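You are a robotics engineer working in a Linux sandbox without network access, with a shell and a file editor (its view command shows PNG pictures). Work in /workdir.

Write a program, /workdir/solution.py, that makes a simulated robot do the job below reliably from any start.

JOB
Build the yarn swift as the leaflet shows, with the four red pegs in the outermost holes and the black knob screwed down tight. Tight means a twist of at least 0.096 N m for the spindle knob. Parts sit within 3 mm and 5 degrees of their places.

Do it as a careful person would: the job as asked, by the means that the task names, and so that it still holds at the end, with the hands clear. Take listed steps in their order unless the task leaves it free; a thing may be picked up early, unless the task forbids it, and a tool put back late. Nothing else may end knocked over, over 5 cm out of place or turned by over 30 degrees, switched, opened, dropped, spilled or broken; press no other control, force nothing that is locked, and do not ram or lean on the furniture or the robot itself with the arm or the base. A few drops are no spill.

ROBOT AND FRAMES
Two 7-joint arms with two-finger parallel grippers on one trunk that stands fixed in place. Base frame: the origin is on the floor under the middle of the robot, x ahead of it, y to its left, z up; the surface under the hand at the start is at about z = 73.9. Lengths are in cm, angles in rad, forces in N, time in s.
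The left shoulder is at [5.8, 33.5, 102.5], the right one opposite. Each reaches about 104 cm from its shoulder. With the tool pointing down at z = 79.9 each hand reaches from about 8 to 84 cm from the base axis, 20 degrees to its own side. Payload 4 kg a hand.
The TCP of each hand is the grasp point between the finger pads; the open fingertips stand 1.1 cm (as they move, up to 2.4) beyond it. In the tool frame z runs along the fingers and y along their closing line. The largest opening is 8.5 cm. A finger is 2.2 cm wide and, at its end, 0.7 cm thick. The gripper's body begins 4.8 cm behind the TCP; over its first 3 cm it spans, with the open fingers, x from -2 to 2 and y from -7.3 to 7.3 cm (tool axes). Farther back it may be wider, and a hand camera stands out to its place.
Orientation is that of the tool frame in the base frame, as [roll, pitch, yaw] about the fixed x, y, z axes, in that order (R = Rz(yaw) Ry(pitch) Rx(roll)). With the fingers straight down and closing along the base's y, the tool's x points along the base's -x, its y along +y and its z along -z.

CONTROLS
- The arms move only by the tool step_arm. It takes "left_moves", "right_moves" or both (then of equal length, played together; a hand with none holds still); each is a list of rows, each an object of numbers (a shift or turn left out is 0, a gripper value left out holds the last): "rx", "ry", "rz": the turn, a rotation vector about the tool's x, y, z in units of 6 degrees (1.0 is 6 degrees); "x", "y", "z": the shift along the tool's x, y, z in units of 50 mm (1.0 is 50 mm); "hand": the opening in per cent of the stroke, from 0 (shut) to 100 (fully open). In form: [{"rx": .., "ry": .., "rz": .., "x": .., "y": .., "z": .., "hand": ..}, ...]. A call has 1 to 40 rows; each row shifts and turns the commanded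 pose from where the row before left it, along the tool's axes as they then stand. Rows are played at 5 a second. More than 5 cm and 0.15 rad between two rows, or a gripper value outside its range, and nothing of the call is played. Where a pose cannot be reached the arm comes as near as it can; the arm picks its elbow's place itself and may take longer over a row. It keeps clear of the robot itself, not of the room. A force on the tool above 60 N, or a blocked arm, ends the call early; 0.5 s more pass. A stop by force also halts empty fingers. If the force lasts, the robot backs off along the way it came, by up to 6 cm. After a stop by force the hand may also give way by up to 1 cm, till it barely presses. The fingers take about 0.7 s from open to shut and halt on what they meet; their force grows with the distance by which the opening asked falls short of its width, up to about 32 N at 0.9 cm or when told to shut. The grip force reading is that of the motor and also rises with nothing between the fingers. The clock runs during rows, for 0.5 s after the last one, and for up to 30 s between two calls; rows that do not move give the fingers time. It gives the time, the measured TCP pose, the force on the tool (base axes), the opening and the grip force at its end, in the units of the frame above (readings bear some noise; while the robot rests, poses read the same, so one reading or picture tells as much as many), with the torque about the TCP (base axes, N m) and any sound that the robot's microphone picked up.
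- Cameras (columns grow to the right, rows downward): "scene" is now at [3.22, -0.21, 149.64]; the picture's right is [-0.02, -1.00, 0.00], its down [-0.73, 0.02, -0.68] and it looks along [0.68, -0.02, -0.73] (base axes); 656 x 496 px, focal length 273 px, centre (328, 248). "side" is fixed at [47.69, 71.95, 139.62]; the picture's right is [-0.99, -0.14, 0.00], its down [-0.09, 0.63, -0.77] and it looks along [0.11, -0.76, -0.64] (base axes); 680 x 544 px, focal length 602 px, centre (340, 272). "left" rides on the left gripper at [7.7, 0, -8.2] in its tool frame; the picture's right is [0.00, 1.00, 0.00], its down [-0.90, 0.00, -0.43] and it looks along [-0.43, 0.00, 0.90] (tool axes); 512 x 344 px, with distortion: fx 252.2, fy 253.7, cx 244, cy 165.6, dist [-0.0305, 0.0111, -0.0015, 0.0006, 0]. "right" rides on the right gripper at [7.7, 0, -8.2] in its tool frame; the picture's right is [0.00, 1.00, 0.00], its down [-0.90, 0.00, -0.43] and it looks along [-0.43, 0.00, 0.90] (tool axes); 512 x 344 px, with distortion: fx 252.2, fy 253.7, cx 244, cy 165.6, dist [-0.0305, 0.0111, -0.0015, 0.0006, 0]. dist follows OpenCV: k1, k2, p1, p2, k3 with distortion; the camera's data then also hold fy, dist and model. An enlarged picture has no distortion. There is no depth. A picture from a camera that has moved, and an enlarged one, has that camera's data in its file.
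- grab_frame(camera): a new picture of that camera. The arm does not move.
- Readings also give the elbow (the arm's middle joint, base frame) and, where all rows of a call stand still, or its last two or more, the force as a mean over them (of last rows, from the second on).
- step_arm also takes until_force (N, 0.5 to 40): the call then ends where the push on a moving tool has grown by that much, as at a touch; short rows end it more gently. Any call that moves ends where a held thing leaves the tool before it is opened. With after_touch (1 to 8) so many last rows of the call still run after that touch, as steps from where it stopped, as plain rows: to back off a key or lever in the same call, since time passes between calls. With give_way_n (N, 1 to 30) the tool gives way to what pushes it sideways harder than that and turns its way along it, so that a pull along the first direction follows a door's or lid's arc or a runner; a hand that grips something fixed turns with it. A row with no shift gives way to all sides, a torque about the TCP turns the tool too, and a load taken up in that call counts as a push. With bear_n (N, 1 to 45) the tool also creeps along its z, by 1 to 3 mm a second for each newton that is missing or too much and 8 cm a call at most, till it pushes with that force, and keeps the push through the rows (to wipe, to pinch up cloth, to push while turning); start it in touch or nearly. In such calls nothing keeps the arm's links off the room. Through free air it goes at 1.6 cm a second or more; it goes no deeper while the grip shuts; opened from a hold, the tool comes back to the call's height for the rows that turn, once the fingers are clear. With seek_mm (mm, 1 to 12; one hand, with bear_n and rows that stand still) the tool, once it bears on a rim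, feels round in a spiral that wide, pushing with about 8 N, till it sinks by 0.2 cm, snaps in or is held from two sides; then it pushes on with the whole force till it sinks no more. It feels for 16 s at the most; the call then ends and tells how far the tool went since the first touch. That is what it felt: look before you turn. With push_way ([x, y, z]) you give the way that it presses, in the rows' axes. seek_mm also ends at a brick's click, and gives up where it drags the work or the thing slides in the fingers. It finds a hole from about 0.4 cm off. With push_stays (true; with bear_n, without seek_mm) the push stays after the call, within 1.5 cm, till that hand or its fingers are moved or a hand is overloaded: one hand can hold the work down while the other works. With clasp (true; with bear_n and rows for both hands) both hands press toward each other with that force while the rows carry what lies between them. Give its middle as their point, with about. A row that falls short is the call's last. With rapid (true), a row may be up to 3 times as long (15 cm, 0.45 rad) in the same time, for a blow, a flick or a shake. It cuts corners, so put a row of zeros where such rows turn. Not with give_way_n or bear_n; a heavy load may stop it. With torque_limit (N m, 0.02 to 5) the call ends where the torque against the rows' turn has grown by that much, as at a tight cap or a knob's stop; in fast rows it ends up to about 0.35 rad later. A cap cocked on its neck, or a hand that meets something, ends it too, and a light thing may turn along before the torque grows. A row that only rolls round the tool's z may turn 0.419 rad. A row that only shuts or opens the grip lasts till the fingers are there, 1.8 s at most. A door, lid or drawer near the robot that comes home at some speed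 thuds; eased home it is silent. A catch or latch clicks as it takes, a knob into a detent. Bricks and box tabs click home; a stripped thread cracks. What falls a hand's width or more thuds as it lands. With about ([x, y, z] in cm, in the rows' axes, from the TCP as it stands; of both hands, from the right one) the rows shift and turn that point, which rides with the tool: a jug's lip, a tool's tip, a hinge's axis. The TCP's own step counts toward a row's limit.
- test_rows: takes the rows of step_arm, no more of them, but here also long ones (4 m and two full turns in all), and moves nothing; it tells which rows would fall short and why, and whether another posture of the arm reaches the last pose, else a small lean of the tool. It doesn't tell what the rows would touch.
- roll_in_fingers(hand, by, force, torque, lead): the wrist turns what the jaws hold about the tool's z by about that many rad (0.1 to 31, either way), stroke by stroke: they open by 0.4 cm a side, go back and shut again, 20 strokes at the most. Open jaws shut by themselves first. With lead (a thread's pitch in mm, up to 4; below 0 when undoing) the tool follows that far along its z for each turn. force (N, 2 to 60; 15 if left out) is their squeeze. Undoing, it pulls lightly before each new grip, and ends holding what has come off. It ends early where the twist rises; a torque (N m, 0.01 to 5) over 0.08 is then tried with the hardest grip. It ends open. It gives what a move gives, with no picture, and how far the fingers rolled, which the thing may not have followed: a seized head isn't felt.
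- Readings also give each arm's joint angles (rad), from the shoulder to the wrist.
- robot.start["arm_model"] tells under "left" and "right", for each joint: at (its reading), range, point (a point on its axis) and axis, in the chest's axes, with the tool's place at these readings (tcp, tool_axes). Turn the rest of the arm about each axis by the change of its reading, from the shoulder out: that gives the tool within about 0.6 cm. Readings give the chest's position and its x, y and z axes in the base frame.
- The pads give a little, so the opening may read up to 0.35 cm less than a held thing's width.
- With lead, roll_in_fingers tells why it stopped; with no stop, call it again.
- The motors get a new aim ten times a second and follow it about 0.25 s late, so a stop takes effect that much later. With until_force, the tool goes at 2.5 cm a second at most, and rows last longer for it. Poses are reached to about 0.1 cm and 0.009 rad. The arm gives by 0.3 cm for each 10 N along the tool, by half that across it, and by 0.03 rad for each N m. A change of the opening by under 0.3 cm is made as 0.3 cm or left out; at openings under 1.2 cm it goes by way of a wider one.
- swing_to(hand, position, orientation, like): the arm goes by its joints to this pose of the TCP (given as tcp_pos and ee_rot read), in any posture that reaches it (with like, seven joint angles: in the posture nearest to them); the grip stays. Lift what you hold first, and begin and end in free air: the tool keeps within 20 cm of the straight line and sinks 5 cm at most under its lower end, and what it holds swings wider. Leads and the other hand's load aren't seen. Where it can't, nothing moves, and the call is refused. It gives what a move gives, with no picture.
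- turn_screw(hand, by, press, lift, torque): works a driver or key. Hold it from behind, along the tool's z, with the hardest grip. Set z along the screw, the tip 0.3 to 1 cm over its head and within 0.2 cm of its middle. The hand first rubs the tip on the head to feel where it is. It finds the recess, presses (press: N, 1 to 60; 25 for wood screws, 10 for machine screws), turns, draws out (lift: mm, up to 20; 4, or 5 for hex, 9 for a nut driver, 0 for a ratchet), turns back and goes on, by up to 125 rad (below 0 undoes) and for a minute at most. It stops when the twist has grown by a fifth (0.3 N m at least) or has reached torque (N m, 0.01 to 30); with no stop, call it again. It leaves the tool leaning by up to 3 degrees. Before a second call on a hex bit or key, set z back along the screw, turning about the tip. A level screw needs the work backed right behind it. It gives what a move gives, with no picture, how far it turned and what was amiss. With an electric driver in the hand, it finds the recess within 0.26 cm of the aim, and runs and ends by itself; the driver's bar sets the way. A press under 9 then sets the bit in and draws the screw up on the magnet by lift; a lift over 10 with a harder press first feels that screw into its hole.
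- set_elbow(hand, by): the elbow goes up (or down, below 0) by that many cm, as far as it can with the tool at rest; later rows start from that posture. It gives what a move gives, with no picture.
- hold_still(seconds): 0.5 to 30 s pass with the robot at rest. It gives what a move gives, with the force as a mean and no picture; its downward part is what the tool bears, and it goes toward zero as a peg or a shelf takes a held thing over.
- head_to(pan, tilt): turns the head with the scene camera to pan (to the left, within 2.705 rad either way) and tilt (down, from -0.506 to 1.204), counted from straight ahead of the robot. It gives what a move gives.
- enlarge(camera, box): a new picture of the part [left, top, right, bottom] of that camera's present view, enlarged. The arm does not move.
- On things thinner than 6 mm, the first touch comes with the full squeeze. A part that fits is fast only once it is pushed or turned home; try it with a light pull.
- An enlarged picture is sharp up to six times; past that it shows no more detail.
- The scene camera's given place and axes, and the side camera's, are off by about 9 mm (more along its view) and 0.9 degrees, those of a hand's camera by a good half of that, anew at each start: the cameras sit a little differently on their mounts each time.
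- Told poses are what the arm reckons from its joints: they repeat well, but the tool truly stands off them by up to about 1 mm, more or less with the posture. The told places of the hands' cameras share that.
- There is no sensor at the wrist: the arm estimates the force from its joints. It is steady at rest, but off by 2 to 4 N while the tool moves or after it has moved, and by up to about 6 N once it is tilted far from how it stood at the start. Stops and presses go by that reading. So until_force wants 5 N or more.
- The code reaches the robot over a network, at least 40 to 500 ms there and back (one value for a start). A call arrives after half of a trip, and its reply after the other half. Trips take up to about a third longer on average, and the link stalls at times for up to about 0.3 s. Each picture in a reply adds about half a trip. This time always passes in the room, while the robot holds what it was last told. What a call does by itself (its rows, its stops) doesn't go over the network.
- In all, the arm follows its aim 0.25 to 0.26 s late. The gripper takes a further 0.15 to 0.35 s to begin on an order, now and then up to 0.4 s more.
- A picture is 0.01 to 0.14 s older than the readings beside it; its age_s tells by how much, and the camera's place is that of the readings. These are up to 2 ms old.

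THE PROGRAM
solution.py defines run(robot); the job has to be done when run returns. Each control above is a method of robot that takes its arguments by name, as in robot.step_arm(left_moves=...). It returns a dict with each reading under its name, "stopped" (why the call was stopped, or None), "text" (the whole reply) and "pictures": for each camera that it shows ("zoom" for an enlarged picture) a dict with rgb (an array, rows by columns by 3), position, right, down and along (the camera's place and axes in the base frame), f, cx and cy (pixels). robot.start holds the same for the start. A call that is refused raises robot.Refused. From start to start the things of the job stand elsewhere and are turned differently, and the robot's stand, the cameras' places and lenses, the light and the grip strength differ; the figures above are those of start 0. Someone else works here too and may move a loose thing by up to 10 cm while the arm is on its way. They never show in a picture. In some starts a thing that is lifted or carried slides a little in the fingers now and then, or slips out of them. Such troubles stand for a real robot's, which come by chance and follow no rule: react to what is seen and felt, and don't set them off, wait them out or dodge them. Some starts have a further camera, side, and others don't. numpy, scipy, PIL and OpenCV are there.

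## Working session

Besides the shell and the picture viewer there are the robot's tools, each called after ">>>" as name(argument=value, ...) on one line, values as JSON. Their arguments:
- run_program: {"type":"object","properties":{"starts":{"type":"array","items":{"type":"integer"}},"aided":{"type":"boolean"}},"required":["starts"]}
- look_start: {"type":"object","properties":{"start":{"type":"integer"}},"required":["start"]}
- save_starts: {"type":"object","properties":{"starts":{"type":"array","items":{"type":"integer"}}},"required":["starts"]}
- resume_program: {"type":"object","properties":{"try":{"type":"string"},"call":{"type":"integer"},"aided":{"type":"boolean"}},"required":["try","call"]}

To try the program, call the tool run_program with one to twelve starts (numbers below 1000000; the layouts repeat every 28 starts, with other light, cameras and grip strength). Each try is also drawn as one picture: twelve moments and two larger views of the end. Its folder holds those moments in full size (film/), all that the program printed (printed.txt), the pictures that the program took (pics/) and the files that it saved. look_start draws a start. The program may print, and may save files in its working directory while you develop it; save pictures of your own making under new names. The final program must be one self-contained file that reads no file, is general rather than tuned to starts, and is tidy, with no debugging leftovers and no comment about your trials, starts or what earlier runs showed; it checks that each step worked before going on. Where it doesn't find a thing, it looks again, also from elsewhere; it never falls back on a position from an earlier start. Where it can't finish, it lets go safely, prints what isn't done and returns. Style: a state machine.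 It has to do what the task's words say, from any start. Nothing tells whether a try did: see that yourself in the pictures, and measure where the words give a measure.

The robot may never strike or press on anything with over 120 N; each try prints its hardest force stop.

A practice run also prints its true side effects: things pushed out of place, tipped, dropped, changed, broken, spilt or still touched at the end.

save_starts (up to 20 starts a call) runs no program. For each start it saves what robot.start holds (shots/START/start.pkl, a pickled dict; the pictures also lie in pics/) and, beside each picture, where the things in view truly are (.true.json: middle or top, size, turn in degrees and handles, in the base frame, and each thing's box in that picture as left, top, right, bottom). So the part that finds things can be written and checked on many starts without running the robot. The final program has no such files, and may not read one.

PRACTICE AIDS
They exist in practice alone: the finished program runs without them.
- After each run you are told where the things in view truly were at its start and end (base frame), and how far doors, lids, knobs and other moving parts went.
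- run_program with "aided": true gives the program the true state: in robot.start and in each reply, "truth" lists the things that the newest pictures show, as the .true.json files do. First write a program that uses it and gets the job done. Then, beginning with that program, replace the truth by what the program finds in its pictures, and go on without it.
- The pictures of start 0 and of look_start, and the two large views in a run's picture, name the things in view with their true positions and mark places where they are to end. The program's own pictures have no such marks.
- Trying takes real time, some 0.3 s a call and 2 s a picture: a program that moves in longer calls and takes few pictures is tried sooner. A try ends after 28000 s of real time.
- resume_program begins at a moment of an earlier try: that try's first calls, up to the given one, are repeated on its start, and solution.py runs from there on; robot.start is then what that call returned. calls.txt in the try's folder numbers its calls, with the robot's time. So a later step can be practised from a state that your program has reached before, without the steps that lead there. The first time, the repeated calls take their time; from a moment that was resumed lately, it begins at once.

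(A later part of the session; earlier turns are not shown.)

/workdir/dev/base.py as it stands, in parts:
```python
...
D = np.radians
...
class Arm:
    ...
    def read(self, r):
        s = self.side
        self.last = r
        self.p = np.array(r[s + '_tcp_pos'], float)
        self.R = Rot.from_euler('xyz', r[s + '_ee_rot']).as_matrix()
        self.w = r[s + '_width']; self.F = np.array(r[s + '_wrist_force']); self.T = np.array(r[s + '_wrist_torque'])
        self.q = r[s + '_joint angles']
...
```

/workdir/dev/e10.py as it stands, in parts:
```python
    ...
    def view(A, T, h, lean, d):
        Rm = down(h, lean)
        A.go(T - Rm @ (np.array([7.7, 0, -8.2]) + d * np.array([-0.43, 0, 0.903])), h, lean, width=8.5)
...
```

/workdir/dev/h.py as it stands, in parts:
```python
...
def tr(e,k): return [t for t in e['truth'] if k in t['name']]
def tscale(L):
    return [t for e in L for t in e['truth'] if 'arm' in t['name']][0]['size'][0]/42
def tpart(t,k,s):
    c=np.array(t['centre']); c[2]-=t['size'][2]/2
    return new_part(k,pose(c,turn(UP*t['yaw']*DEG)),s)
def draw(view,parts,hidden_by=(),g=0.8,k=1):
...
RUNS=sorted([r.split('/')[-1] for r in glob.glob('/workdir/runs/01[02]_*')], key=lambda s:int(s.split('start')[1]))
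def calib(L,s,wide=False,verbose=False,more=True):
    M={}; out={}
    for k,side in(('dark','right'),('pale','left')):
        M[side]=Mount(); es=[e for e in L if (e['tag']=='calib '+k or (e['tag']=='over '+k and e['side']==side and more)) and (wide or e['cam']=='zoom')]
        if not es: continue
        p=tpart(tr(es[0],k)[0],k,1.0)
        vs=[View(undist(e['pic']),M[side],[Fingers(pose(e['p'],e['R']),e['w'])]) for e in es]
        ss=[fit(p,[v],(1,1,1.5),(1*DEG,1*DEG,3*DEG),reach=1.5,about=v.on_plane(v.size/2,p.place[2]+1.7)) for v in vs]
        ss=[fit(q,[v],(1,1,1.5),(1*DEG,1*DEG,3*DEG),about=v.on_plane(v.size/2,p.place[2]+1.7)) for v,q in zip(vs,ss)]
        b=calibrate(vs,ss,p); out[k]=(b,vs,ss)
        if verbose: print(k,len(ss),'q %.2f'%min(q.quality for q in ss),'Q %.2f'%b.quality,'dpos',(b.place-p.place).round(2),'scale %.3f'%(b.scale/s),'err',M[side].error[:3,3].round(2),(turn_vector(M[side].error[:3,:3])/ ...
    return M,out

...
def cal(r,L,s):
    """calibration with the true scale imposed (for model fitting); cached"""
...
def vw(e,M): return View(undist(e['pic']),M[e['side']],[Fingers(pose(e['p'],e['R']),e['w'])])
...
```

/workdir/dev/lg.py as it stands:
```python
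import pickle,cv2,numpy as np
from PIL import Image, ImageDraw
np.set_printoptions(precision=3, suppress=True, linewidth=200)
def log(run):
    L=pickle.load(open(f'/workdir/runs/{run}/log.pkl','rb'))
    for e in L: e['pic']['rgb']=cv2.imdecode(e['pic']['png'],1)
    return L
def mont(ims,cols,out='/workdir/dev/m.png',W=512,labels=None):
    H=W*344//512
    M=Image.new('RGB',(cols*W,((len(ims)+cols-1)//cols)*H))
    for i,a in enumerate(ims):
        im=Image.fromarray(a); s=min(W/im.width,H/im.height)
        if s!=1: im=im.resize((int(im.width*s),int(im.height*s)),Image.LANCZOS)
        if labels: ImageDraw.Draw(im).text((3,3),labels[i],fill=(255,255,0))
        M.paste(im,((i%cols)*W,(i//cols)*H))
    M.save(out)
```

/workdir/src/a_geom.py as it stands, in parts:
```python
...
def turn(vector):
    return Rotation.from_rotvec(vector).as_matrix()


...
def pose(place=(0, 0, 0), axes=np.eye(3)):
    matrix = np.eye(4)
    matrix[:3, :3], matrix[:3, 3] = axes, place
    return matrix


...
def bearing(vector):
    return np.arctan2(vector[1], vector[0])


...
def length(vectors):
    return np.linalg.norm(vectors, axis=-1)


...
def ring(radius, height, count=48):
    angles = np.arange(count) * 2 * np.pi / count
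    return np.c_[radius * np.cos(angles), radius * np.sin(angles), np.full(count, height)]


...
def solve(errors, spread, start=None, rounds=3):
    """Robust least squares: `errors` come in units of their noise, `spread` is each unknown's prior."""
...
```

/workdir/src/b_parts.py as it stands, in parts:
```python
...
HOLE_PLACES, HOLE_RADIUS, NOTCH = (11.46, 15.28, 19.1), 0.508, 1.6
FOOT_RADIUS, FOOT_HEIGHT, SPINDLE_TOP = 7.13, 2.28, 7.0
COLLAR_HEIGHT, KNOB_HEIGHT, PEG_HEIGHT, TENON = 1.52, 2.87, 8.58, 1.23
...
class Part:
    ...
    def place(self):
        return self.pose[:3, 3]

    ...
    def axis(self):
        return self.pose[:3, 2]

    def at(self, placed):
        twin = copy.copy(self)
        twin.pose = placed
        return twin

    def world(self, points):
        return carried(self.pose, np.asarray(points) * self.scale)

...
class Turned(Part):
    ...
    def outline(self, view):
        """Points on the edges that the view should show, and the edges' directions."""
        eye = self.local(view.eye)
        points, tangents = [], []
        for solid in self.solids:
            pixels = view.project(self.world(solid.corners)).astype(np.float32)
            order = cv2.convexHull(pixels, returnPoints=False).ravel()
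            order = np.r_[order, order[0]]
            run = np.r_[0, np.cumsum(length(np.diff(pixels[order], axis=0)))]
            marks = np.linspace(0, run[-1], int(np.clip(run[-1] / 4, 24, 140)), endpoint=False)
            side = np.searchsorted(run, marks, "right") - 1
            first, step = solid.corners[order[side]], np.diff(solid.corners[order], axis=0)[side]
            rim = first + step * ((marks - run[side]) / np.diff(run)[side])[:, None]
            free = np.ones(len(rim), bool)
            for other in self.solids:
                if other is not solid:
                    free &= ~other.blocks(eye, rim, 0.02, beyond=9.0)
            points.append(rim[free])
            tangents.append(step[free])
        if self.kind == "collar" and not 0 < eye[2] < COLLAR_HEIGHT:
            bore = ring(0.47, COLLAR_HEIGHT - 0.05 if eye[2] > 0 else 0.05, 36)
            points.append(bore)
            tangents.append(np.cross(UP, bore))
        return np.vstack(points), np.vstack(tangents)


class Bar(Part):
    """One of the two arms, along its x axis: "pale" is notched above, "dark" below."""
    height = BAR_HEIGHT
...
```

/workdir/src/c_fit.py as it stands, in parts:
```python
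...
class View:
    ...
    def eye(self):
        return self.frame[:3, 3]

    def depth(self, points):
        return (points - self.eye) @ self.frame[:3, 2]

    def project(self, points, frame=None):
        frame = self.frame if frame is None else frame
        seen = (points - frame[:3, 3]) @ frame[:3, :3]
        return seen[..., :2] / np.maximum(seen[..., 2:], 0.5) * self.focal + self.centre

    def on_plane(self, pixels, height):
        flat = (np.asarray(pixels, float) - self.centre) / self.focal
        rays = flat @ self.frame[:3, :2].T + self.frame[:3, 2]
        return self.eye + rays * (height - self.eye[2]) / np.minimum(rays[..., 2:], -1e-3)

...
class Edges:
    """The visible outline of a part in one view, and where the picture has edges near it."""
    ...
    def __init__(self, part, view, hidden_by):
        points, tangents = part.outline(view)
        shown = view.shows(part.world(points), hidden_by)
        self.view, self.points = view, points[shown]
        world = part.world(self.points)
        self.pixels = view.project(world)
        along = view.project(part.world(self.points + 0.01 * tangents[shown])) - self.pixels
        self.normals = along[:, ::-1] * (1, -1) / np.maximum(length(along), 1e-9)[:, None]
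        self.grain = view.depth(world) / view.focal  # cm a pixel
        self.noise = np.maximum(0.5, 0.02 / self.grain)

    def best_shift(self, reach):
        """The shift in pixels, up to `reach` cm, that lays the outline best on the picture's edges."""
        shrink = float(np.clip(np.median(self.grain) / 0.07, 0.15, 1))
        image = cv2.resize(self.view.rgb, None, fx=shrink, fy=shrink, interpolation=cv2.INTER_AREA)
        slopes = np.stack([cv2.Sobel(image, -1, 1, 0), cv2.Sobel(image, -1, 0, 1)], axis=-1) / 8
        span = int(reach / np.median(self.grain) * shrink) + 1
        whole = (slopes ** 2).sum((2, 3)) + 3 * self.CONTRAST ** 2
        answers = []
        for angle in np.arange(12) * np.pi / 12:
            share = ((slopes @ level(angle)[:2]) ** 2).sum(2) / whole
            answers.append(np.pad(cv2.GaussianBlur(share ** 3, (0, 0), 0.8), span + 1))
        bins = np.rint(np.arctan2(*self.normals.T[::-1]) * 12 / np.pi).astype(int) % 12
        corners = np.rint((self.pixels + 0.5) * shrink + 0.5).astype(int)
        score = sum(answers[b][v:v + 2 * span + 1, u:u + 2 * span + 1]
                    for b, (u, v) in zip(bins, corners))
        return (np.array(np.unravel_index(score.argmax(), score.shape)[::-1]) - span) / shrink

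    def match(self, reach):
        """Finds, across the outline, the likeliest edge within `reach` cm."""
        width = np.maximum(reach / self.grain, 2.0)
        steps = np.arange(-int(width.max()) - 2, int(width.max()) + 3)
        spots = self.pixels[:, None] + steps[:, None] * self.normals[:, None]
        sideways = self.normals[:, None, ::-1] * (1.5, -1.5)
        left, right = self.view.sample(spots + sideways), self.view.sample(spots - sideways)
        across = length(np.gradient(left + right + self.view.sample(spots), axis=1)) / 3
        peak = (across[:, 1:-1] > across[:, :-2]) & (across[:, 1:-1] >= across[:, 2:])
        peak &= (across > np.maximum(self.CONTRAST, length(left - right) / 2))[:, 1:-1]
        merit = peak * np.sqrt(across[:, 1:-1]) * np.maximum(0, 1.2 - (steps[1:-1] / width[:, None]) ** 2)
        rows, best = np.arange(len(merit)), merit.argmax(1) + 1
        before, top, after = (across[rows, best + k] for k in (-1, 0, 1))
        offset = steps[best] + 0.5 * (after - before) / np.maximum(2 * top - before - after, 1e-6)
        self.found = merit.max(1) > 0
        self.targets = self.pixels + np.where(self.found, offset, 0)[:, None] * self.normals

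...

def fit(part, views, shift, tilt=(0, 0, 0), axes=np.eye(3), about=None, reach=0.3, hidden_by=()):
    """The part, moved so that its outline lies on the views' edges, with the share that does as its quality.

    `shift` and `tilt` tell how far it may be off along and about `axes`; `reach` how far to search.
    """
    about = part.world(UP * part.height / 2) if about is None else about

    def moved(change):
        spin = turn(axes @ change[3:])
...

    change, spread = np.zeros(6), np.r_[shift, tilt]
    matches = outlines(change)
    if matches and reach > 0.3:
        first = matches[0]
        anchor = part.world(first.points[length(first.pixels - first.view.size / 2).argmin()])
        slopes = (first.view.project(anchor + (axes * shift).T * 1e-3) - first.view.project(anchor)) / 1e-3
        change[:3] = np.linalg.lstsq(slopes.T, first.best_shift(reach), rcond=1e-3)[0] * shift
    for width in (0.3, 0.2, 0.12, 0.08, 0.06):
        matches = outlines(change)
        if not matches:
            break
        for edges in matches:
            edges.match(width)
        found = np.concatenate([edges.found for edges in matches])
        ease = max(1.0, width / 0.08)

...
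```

View /workdir/dev/m.png

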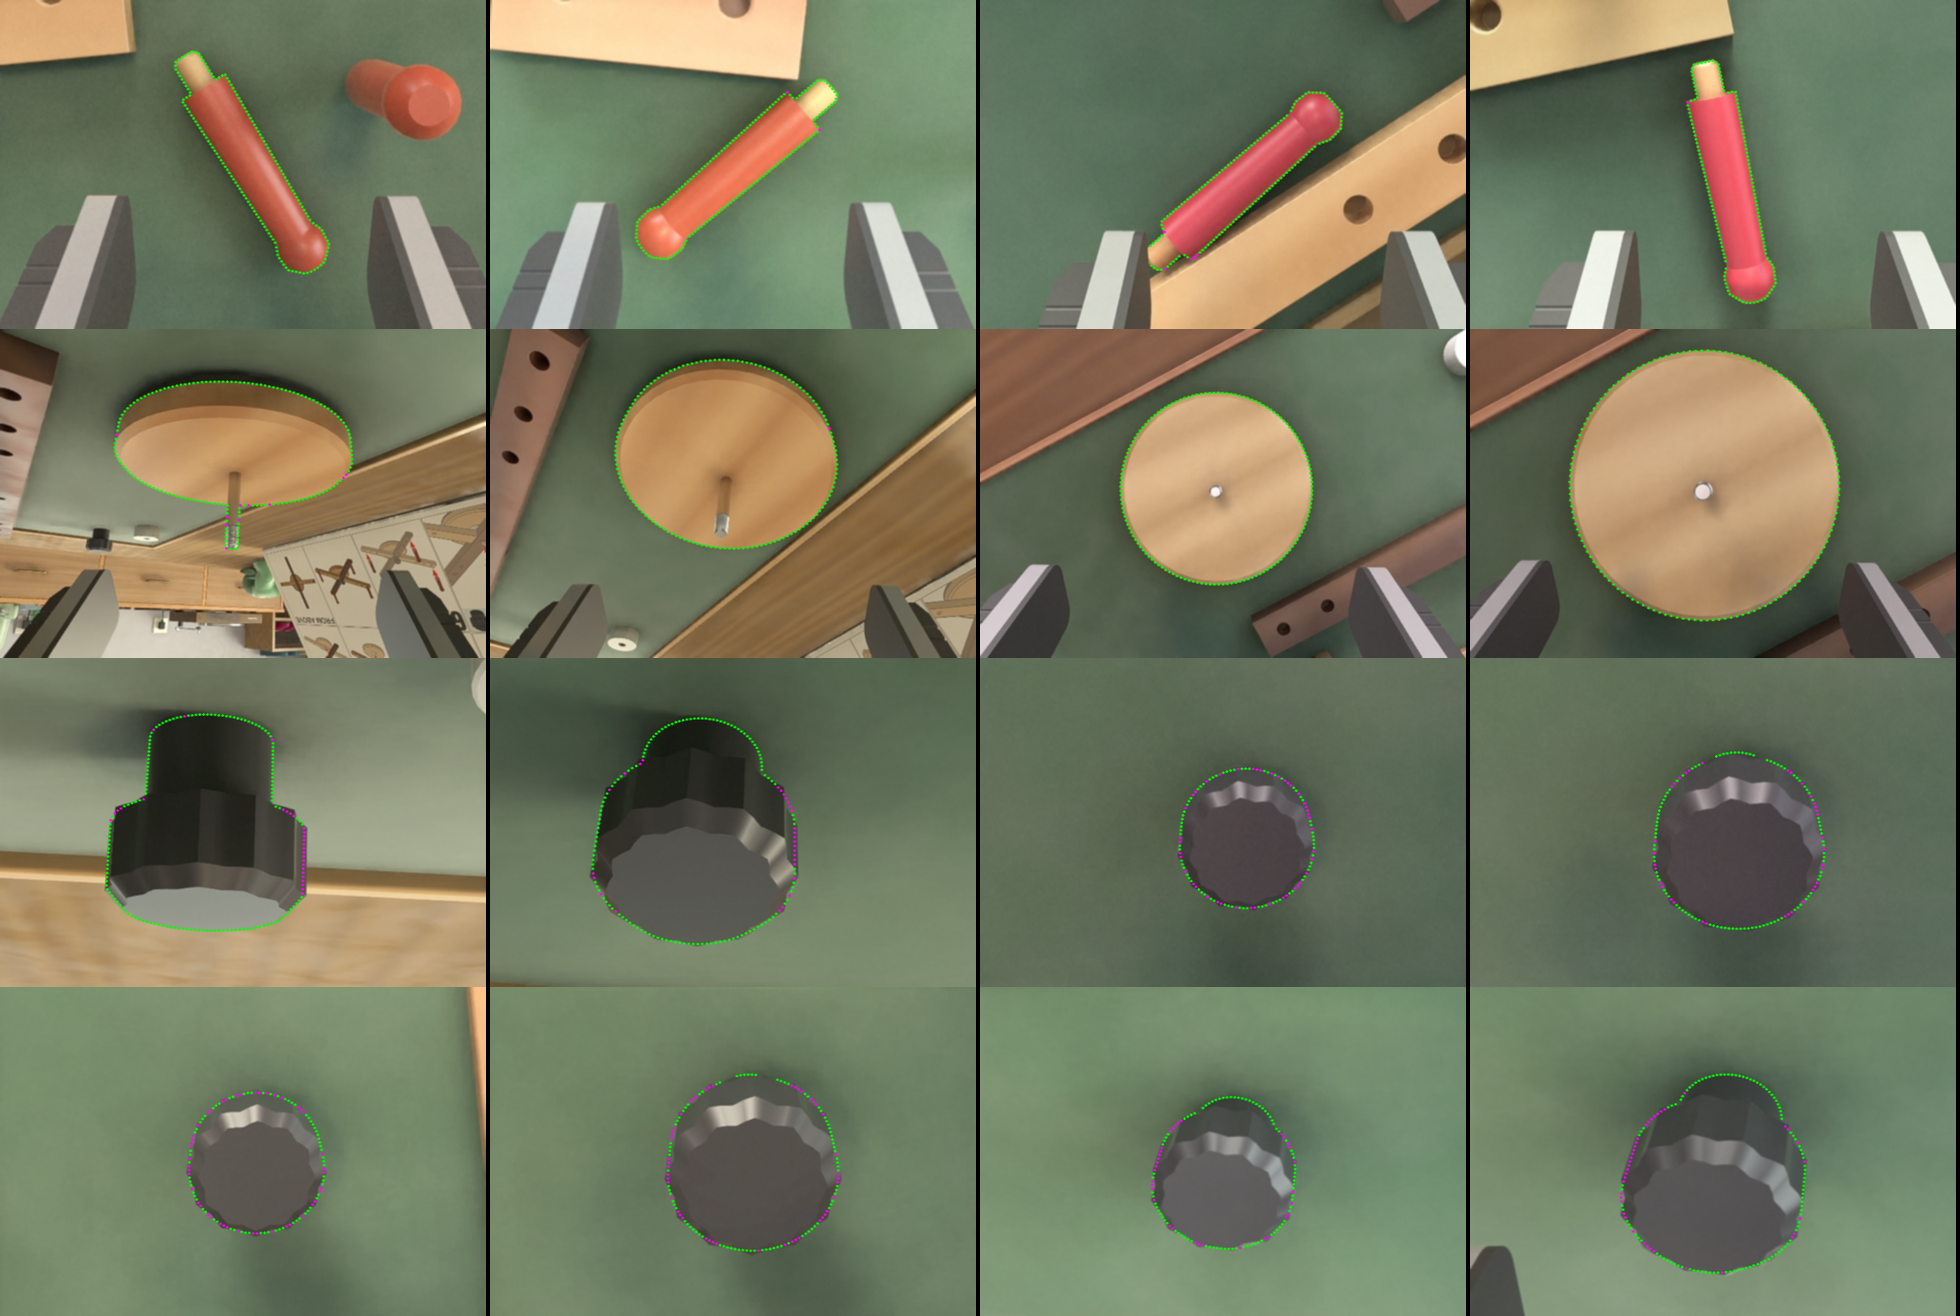

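```bash
cd /workdir; python3 - <<'E'
p='/workdir/src/b_parts.py'; s=open(p).read()
i=s.index('FOOT_RADIUS, FOOT_HEIGHT'); j=s.index('}',i)
s=s[:i]+'''FOOT_RADIUS, FOOT_HEIGHT, SPINDLE_TOP = 7.17, 2.26, 6.98
COLLAR_HEIGHT, KNOB_HEIGHT, PEG_HEIGHT, TENON = 1.52, 2.89, 8.56, 1.23

# Turned parts: convex pieces, each a list of (radius, height) from the bottom up.
PROFILES = {
    "foot": [[(FOOT_RADIUS, 0.58), (FOOT_RADIUS, 1.86), (6.8, FOOT_HEIGHT)],
             [(0.38, FOOT_HEIGHT), (0.38, SPINDLE_TOP)]],
    "collar": [[(1.585, 0), (1.63, 0.05), (1.63, 1.47), (1.585, COLLAR_HEIGHT)]],
    "knob": [[(1.04, 0), (1.04, 1.53)], [(1.58, 1.53), (1.58, 2.6), (1.31, KNOB_HEIGHT)]],
    "peg": [[(0.35, 0), (0.48, 0.15), (0.48, TENON)], [(0.868, TENON), (0.727, 7.2)],
            [(0.727, 7.2), (0.895, 7.62), (0.858, 8.16), (0.49, PEG_HEIGHT)]],
'''+s[j:]
open(p,'w').write(s)
p='/workdir/src/c_fit.py'; s=open(p).read()
s=s.replace("self.noise = np.maximum(0.5, 0.02 / self.grain)","self.noise = np.maximum(0.5, (0.04 if part.kind == \"knob\" else 0.02) / self.grain)")
s=s.replace("width = np.maximum(reach / self.grain, 2.0)","width = np.maximum(reach / self.grain, 3 * self.noise + 0.5)")
open(p,'w').write(s)
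E
cat > dev/t5.py <<'E'
exec(open('/workdir/dev/h.py').read())
k=sys.argv[1]; ims=[]; D=[]; rng=np.random.default_rng(0)
for r in RUNS:
    L=log(r); s=tscale(L); M,Z=cal(r,L,s)
    for i,e in enumerate(L):
        if e['tag'] in(f'held {k} 0',f'held {k} 4') and e['cam']=='zoom' and e['w']>1 and tr(e,k):
            t=min(tr(e,k),key=lambda t:length(t['centre']-e['p']))
            if length(t['centre']-e['p'])>5: continue
            p=tpart(t,k,s); vs=[vw(e,M),vw(L[i-1],M)]; R=e['R']
            spin=turn(R[:,1]*rng.normal()*3*DEG); c=e['p']
            p0=p.at(pose(c-spin@c+R@[rng.normal()*.1,0,rng.normal()*.2],spin)@p.pose)
            q=fit(p0,vs,(.25,.06,.3),(.5*DEG,4*DEG,.7*DEG),axes=R,about=e['p'],reach=.3)
            H=turn(UP*bearing(R[:,1]*[1,1,0])); d=(H.T@(q.place-p.place))[[1,0,2]]; tilt=np.arcsin(q.axis@H[:,1])/DEG
            D.append(np.r_[d,tilt]); print(r,e['tag'][-1],'lean %d'%(np.arccos(-R[2,2])/DEG),'q %.2f'%q.quality,d.round(2),'pitch %.1f'%tilt,t['tilt'])
            if e['tag'][-1]=='4': ims.append(draw(vs[0],[q])); ims.append(draw(vs[1],[q]))
print('mean',np.mean(D,0).round(3),'sd',np.std(D,0).round(3))
mont(ims[:12],4,W=490)
E
python3 dev/t5.py peg | tail -32
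```

```text
012_start5 4 lean 15 q 0.81 [-0.04  0.03 -0.07] pitch 0.1 0
010_start7 0 lean 22 q 0.89 [ 0.04 -0.    0.01] pitch 0.4 0
010_start7 4 lean 22 q 0.85 [ 0.02 -0.04  0.06] pitch 0.3 0
012_start8 0 lean 15 q 0.51 [ 0.25 -0.04  0.01] pitch -2.8 0
012_start8 4 lean 15 q 0.65 [-0.25  0.02 -0.42] pitch 2.5 0
012_start8 0 lean 14 q 0.45 [ 0.43 -0.03 -0.1 ] pitch -4.0 0
012_start8 4 lean 15 q 0.79 [-0.07 -0.07  0.03] pitch 1.2 0
012_start9 0 lean 15 q 0.90 [ 0.01  0.11 -0.03] pitch 0.4 0
012_start9 4 lean 15 q 0.65 [ 0.05 -0.   -0.01] pitch -1.0 0
012_start9 0 lean 15 q 0.81 [ 0.01  0.02 -0.08] pitch 0.2 0
012_start9 4 lean 15 q 0.84 [0.01 0.07 0.08] pitch 0.5 0
010_start10 0 lean 21 q 0.78 [ 0.62 -0.03  0.09] pitch -4.7 0
010_start10 4 lean 21 q 0.57 [-0.42 -0.04 -0.2 ] pitch 4.2 0
012_start11 0 lean 15 q 0.67 [ 0.4   0.06 -0.32] pitch -4.1 0
012_start11 4 lean 15 q 0.77 [-0.07  0.01 -0.35] pitch -0.6 0
012_start11 0 lean 14 q 0.80 [0.03 0.09 0.07] pitch 0.2 0
012_start11 4 lean 15 q 0.63 [-0.35  0.03  0.45] pitch 2.7 0
010_start12 0 lean 21 q 0.72 [-0.14 -0.01 -0.23] pitch 2.1 0
010_start12 4 lean 21 q 0.75 [0.41 0.04 0.09] pitch -2.6 0
010_start13 0 lean 21 q 0.82 [ 0.02 -0.1   0.07] pitch 0.4 0
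010_start13 4 lean 21 q 0.75 [-0.18 -0.13 -0.36] pitch 2.0 0
012_start14 0 lean 14 q 0.93 [-0.03  0.01  0.02] pitch 0.3 0
012_start14 4 lean 14 q 0.64 [-0.17  0.01 -0.36] pitch 1.7 0
012_start14 0 lean 14 q 0.90 [ 0.03  0.08 -0.01] pitch 0.4 0
012_start14 4 lean 14 q 0.89 [0.   0.01 0.02] pitch 0.1 0
012_start16 0 lean 14 q 0.56 [-0.25 -0.08  0.31] pitch 4.4 5
012_start16 4 lean 14 q 0.35 [-0.16 -0.09  0.09] pitch 0.2 5
012_start17 0 lean 14 q 0.96 [-0.03 -0.01 -0.02] pitch 0.0 0
012_start17 4 lean 15 q 0.78 [ 0.45  0.02 -0.03] pitch -3.9 0
012_start17 0 lean 15 q 0.80 [0.29 0.01 0.05] pitch -2.1 0
012_start17 4 lean 15 q 0.85 [-0.43  0.05  0.05] pitch 3.0 0
mean [-0.011  0.004 -0.023  0.179] sd [0.231 0.051 0.165 2.049]
```

View /workdir/dev/m.png

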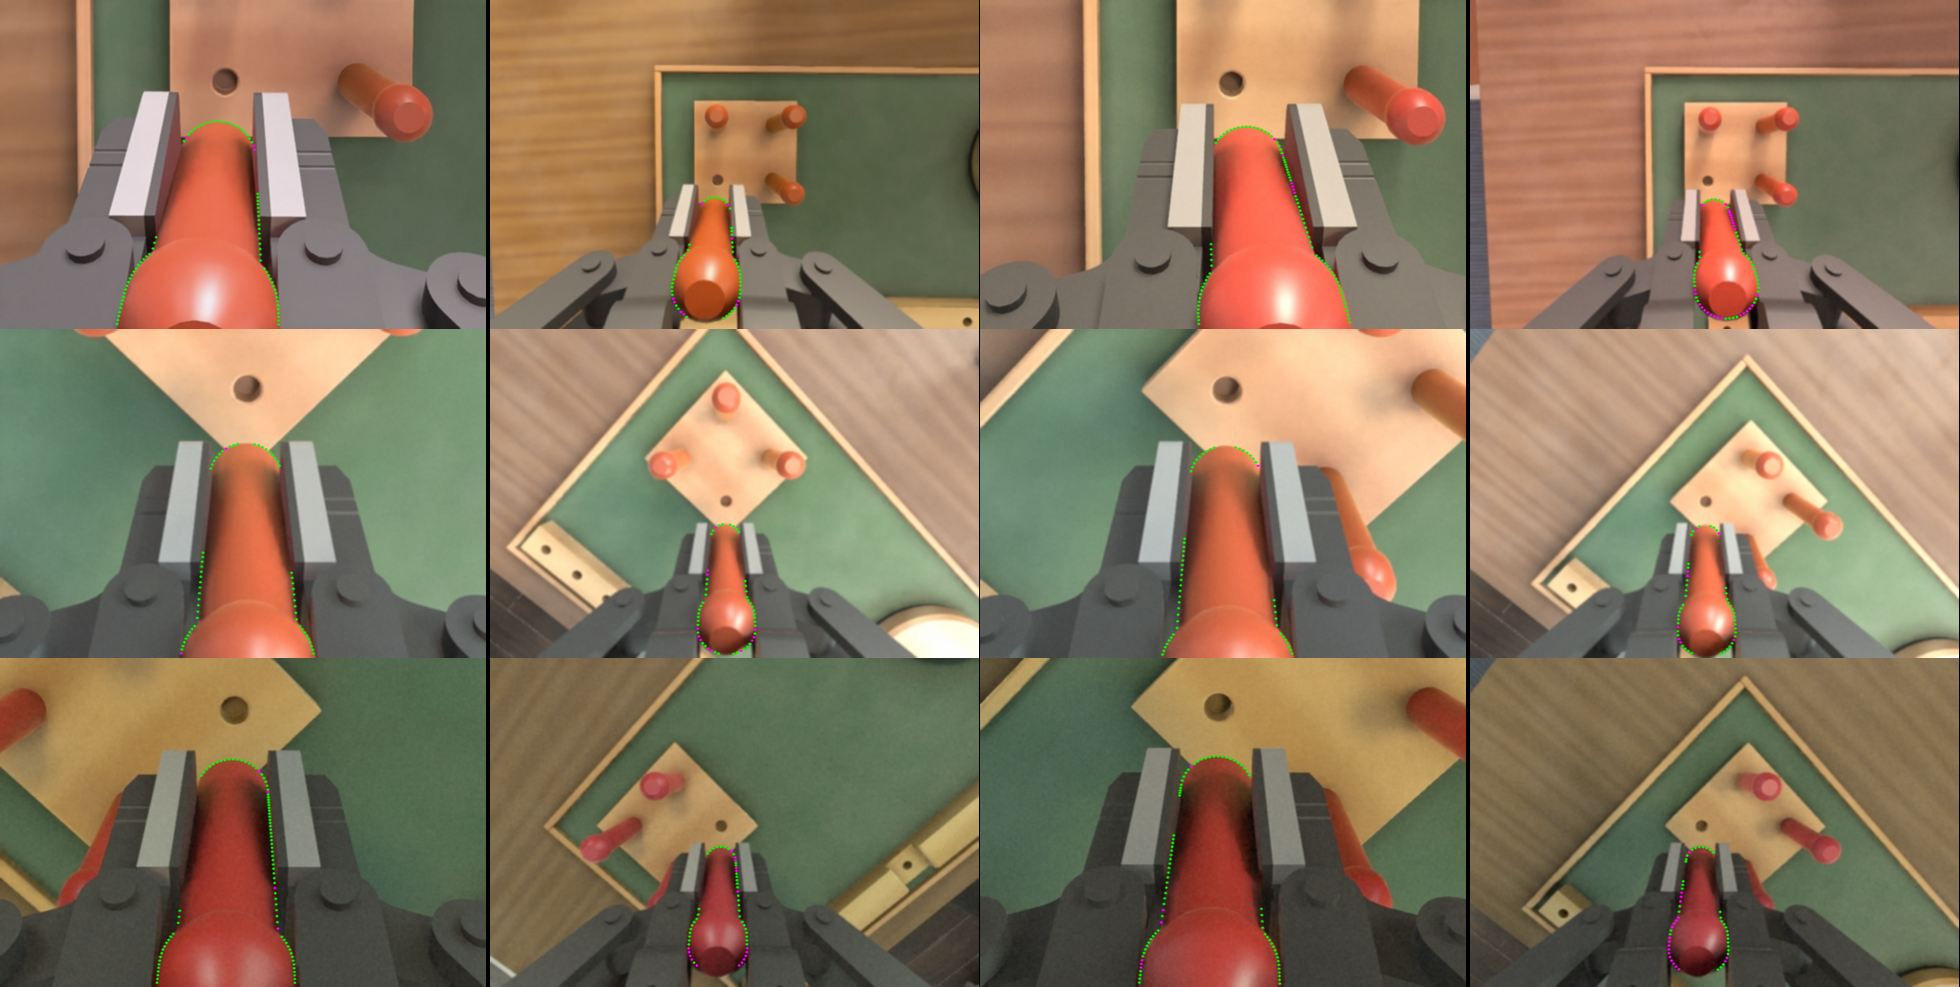

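```bash
cd /workdir; sed -i 's/for width in (0.3, 0.2, 0.12, 0.08, 0.06):/for width in WIDTHS:/' src/c_fit.py; echo "WIDTHS=(0.3,0.2,0.12,0.08,0.06)" >> dev/h.py
cat > dev/t6.py <<'E'
exec(open('/workdir/dev/h.py').read())
k=sys.argv[1]; data=[]
for r in RUNS:
    L=log(r); s=tscale(L); M,Z=cal(r,L,s)
    for i,e in enumerate(L):
        if e['tag'] in(f'held {k} 4',) and e['cam']=='zoom' and e['w']>1 and tr(e,k):
            t=min(tr(e,k),key=lambda t:length(t['centre']-e['p']))
            if length(t['centre']-e['p'])>5 or t['tilt']: continue
            data.append((tpart(t,k,s),[vw(e,M),vw(L[i-1],M)],e['R'],e['p']))
def test(tag,f):
    D=[]; rng=np.random.default_rng(0)
    for p,vs,R,c in data:
        for a in (-4,0,4):
            spin=turn(R[:,1]*a*DEG)
            p0=p.at(pose(c-spin@c+(R@[rng.normal()*.1,0,rng.normal()*.2] if a else 0),spin)@p.pose)
            q=f(p0,vs,R,c); tip=UP*(0 if k!='dark' else 0)
            H=turn(UP*bearing(R[:,1]*[1,1,0])); d=(H.T@(q.place-p.place))[[1,0,2]]; D.append(np.r_[d,np.arcsin(q.axis@H[:,1])/DEG,q.quality])
    D=np.array(D).reshape(-1,3,5); print(tag,'mean',D.mean((0,1)).round(2),'sd',D.std(0)[:,0].round(3),D.std((0,1)).round(3),'max',abs(D).max((0,1)).round(2))
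    return D
base=lambda p0,vs,R,c:fit(p0,vs,(.25,.06,.3),(.5*DEG,4*DEG,.7*DEG),axes=R,about=c,reach=.3)
test('base',base)
WIDTHS=(.3,.3,.3,.2,.2,.2,.12,.12,.12,.08,.08,.06,.06); test('long',base)
WIDTHS=(.4,.4,.3,.3,.2,.2,.12,.12,.08,.06); test('long2',base)
E
python3 dev/t6.py peg;  python3 dev/t6.py knob; python3 dev/t6.py collar; python3 dev/t6.py pale; python3 dev/t6.py dark
```

```text
base mean [ 0.03  0.01  0.01 -0.11  0.81] sd [0.18  0.039 0.333] [0.284 0.051 0.149 2.257 0.085] max [1.01 0.12 0.56 8.11 0.95]
long mean [ 0.03  0.    0.03 -0.14  0.83] sd [0.194 0.04  0.387] [0.296 0.057 0.118 2.322 0.081] max [1.18 0.12 0.54 8.16 0.95]
long2 mean [ 0.02  0.01  0.02 -0.16  0.84] sd [0.068 0.04  0.299] [0.191 0.054 0.135 1.493 0.082] max [1.03 0.12 0.58 8.14 0.95]
base mean [-0.01  0.01 -0.03 -0.08  0.88] sd [0.114 0.064 0.155] [0.131 0.048 0.113 1.916 0.13 ] max [0.4  0.1  0.54 6.28 0.96]
long mean [-0.01  0.01 -0.03 -0.12  0.9 ] sd [0.085 0.064 0.153] [0.114 0.055 0.064 1.835 0.08 ] max [0.52 0.13 0.25 7.52 0.96]
long2 mean [-0.02  0.01 -0.02  0.11  0.91] sd [0.079 0.065 0.065] [0.074 0.051 0.066 1.268 0.063] max [0.22 0.1  0.28 3.22 0.96]
base mean [-0.01  0.   -0.05 -0.84  0.78] sd [0.086 0.059 0.153] [0.107 0.042 0.227 2.023 0.18 ] max [0.42 0.08 0.98 7.95 0.92]
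long mean [-0.02 -0.   -0.05 -0.67  0.84] sd [0.061 0.058 0.069] [0.063 0.043 0.196 1.433 0.082] max [0.14 0.08 1.28 6.55 0.92]
long2 mean [-0.01 -0.   -0.02 -0.75  0.85] sd [0.06  0.058 0.058] [0.059 0.043 0.067 0.677 0.058] max [0.13 0.08 0.16 2.02 0.92]
base mean [ 0.03 -0.02  0.09 -0.7   0.72] sd [0.112 0.112 0.138] [0.156 0.047 0.176 1.495 0.081] max [0.41 0.11 0.56 4.75 0.83]
long mean [ 0.02 -0.02  0.09 -0.77  0.73] sd [0.079 0.127 0.173] [0.148 0.045 0.175 1.286 0.067] max [0.41 0.11 0.54 4.53 0.83]
long2 mean [ 0.03 -0.01  0.14 -0.92  0.73] sd [0.131 0.13  0.111] [0.125 0.045 0.195 1.227 0.057] max [0.33 0.11 0.54 4.19 0.81]
base mean [ 0.03 -0.02 -0.01 -0.53  0.71] sd [0.038 0.03  0.045] [0.042 0.036 0.061 1.113 0.096] max [0.1  0.09 0.11 4.44 0.81]
long mean [ 0.03 -0.02 -0.   -0.4   0.72] sd [0.043 0.044 0.047] [0.046 0.036 0.057 1.088 0.079] max [0.11 0.09 0.12 4.4  0.81]
long2 mean [ 0.04 -0.02 -0.   -0.39  0.72] sd [0.028 0.026 0.042] [0.037 0.035 0.059 0.975 0.092] max [0.1  0.09 0.09 3.72 0.8 ]
```

```bash
cd /workdir; python3 - <<'E'
p='/workdir/src/c_fit.py'; s=open(p).read()
i=s.index('    def best_shift'); j=s.index('    def match')
s=s[:i]+'''    def support(self, motions, trials, coarseness):
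        """How well each trial, a mix of the outline's motions, lays it on edges of the right direction."""
        shrink = float(min(1, np.median(self.grain) / coarseness))
        image = cv2.resize(self.view.rgb, None, fx=shrink, fy=shrink, interpolation=cv2.INTER_AREA)
        du, dv = np.gradient(image, axis=1), np.gradient(image, axis=0)
        uu, uv, vv = (du * du).sum(2), (du * dv).sum(2), (dv * dv).sum(2)
        whole = uu + vv + 4 * self.CONTRAST ** 2
        shares = [(c * c * uu + 2 * c * s * uv + s * s * vv) / whole for c, s, _ in ring(1, 0, 24)[:12]]
        maps = np.array([cv2.GaussianBlur(np.pad(share ** 4, 1), (0, 0), 0.8) for share in shares])
        bins = np.rint(np.arctan2(*self.normals.T[::-1]) * 12 / np.pi).astype(int) % 12
        total, stride = np.zeros(len(trials)), len(bins) // 100 + 1
        for index in range(0, len(bins), stride):
            pixels = self.view.project(self.world[index] + trials @ motions[:, index])
            u, v = np.clip((pixels + 0.5) * shrink + 1, 0, np.array(image.shape[1::-1]) + 1).astype(int).T
            total += maps[bins[index], v, u]
        return total * stride

'''+s[j:]
s=s.replace('''        world = part.world(self.points)
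        self.pixels = view.project(world)''','''        self.world = part.world(self.points)
        self.pixels = view.project(self.world)''').replace("view.depth(world)","view.depth(self.world)")
i=s.index('def fit(')
s=s[:i]+'''def likely_changes(outlines, moved, spread, count):
    """Searches a grid over all that `spread` allows for the few best changes of pose."""
    motions = [np.array([moved(step).world(edges.points) - edges.world for step in np.diag(spread) * 1e-3]) * 1e3
               for edges in outlines]
    across = np.hstack([((edges.view.project(edges.world + motion * 1e-3) - edges.pixels) * edges.normals).sum(2)
                        * edges.grain * 1e3 for edges, motion in zip(outlines, motions)])
    sizes, ways = np.linalg.eigh(across @ across.T / across.shape[1])
    sizes = np.sqrt(np.maximum(sizes, 1e-12))
    coarseness = max(0.04, 0.7 * np.median(outlines[0].grain))
    while np.prod(2 * (2.5 * sizes // coarseness) + 1) > 30000:
        coarseness *= 1.15
    grid = np.stack(np.meshgrid(*[np.arange(-n, n + 1) for n in 2.5 * sizes // coarseness]), -1).reshape(-1, 6)
    grid = grid[length(grid * coarseness / sizes) < 2.7]
    trials = (grid * coarseness / sizes) @ ways.T
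    score = sum(edges.support(motion, trials, coarseness * 1.2) for edges, motion in zip(outlines, motions))
    best = []
    while len(best) < count and score.max() > 0:
        best.append(trials[score.argmax()] * spread)
        score[length(grid - grid[score.argmax()]) < 2.5] = 0
    return best


def fit(part, views, shift, tilt=(0, 0, 0), axes=np.eye(3), about=None, hidden_by=(), tries=3):
    """The part, moved so that its outline lies on the views' edges; the share that does is its quality.

    `shift` and `tilt` tell how far it may be off along and about `axes`, which stand at `about`.
    """
    about = part.world(UP * part.height / 2) if about is None else about
    spread = np.r_[shift, tilt]

    def moved(change):
        spin = turn(axes @ change[3:])
        return part.at(pose(about + axes @ change[:3] - spin @ about, spin) @ part.pose)

    def outlines(change):
        every = [Edges(moved(change), view, hidden_by) for view in views]
        return [edges for edges in every if len(edges.points) >= 12]

    def refined(change):
        for width in (0.2, 0.14, 0.1, 0.06, 0.06):
            matches = outlines(change)
            if not matches:
                return 0.0, change
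            for edges in matches:
                edges.match(width)
            found, ease = np.concatenate([edges.found for edges in matches]), width / 0.06

            def errors(trial):
                there = moved(trial)
                return np.concatenate([edges.errors(there) for edges in matches]) / ease, found * 0.2 * ease ** 2

            change = solve(errors, spread, change, rounds=2)
        return np.mean(found / (1 + (errors(change)[0] / 2) ** 4)), change

    def merit(outcome):
        return outcome[0] - 0.01 * np.sum((outcome[1] / np.maximum(spread, 1e-9)) ** 2)

    first = outlines(np.zeros(6))
    starts = [np.zeros(6)] + (likely_changes(first, moved, spread, tries) if first and tries else [])
    quality, change = max(map(refined, starts), key=merit)
    result = moved(change)
    result.quality = float(quality)
    return result
'''
open(p,'w').write(s)
p='/workdir/dev/h.py'; s=open(p).read()
s=s.replace(",reach=1.5","").replace("        ss=[fit(q,[v],(1,1,1.5),(1*DEG,1*DEG,3*DEG),about=v.on_plane(v.size/2,p.place[2]+1.7)) for v,q in zip(vs,ss)]\n","").replace("(1,1,1.5),(1*DEG,1*DEG,3*DEG)","(.6,.6,1),(.7*DEG,.7*DEG,1.5*DEG)")
open(p,'w').write(s)
p='/workdir/dev/t6.py'; s=open(p).read()
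s=s.replace(",reach=.3","")
s=s[:s.index("WIDTHS=")].replace("test('base',base)","import time; t=time.time(); D=test(k,base); print('time',(time.time()-t)/D.shape[0]/3, 'per start max x',abs(D[:,:,0]).max(1).round(2))")
open(p,'w').write(s)
E
for k in peg knob collar pale dark; do python3 dev/t6.py $k; done
```

```text
peg mean [-0.03  0.01 -0.01  0.17  0.85] sd [0.063 0.062 0.062] [0.063 0.055 0.14  0.718 0.053] max [0.21 0.12 0.49 4.46 0.94]
time 0.08686343828837077 per start max x [0.04 0.02 0.06 0.04 0.12 0.05 0.03 0.21 0.17 0.02 0.01 0.01 0.04 0.16 0.02 0.03 0.01 0.02 0.03 0.07]
knob mean [-0.02  0.02 -0.02  0.02  0.89] sd [0.078 0.061 0.06 ] [0.069 0.052 0.052 1.229 0.027] max [0.22 0.11 0.15 3.43 0.93]
time 0.08053288857142131 per start max x [0.01 0.05 0.05 0.06 0.06 0.01 0.1  0.22 0.03 0.01 0.16 0.03]
collar mean [-0.01 -0.   -0.02 -0.77  0.84] sd [0.061 0.059 0.058] [0.06  0.044 0.068 0.661 0.044] max [0.13 0.09 0.17 2.22 0.89]
time 0.0869724538591173 per start max x [0.06 0.07 0.02 0.03 0.12 0.02 0.13 0.06 0.01 0.07 0.1  0.01 0.03 0.02 0.07]
pale mean [-0.03 -0.04 -0.01 -0.16  0.77] sd [0.054 0.058 0.054] [0.06  0.053 0.076 0.358 0.03 ] max [0.15 0.15 0.13 1.28 0.81]
time 0.09054579879298354 per start max x [0.07 0.09 0.1  0.05 0.03 0.07 0.05 0.11 0.05 0.11 0.15]
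dark mean [ 0.01 -0.02  0.01 -0.1   0.76] sd [0.03  0.042 0.033] [0.036 0.036 0.057 0.463 0.03 ] max [0.07 0.09 0.09 1.   0.81]
time 0.0927573839823405 per start max x [0.05 0.03 0.06 0.03 0.04 0.01 0.05 0.05 0.07]
```

```bash
cd /workdir; python3 - <<'E'
p='/workdir/src/b_parts.py'; s=open(p).read()
s=s.replace('''            tangents.append(np.cross(UP, bore))
''','''            tangents.append(np.cross(UP, bore))
        if self.kind == "peg" and eye[2] - PEG_HEIGHT > 0.4 * length(eye[:2]):
            crown = ring(0.49, PEG_HEIGHT, 30)
            points.append(crown)
            tangents.append(np.cross(UP, crown))
''')
open(p,'w').write(s)
E
cat >> dev/t6.py <<'E'

ims=[];lb=[]
for j in np.argsort(-abs(D[:,:,0]).max(1))[:6]:
    p,vs,R,c=data[j]; q=base(p,vs,R,c); print(D[j].round(2)[1]); ims+=[draw(vs[0],[q]),draw(vs[1],[q],k=2)[340:,230:740]]
mont(ims,4,W=490)
E
python3 dev/t6.py peg
```

```text
peg mean [-0.01  0.01  0.01 -0.04  0.82] sd [0.044 0.04  0.062] [0.051 0.056 0.098 0.94  0.058] max [0.21 0.12 0.45 4.59 0.92]
time 0.09898570775985717 per start max x [0.04 0.02 0.05 0.03 0.04 0.03 0.01 0.09 0.07 0.02 0.04 0.01 0.21 0.11 0.02 0.02 0.01 0.02 0.02 0.06]
[ 0.04  0.01 -0.01 -0.31  0.79]
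[ 0.08  0.03 -0.02 -0.32  0.77]
[-0.08 -0.03 -0.14 -1.15  0.79]
[-0.07 -0.05 -0.14 -1.02  0.8 ]
[-0.06  0.11 -0.01 -0.25  0.88]
[-0.05  0.09 -0.04  0.21  0.82]
```

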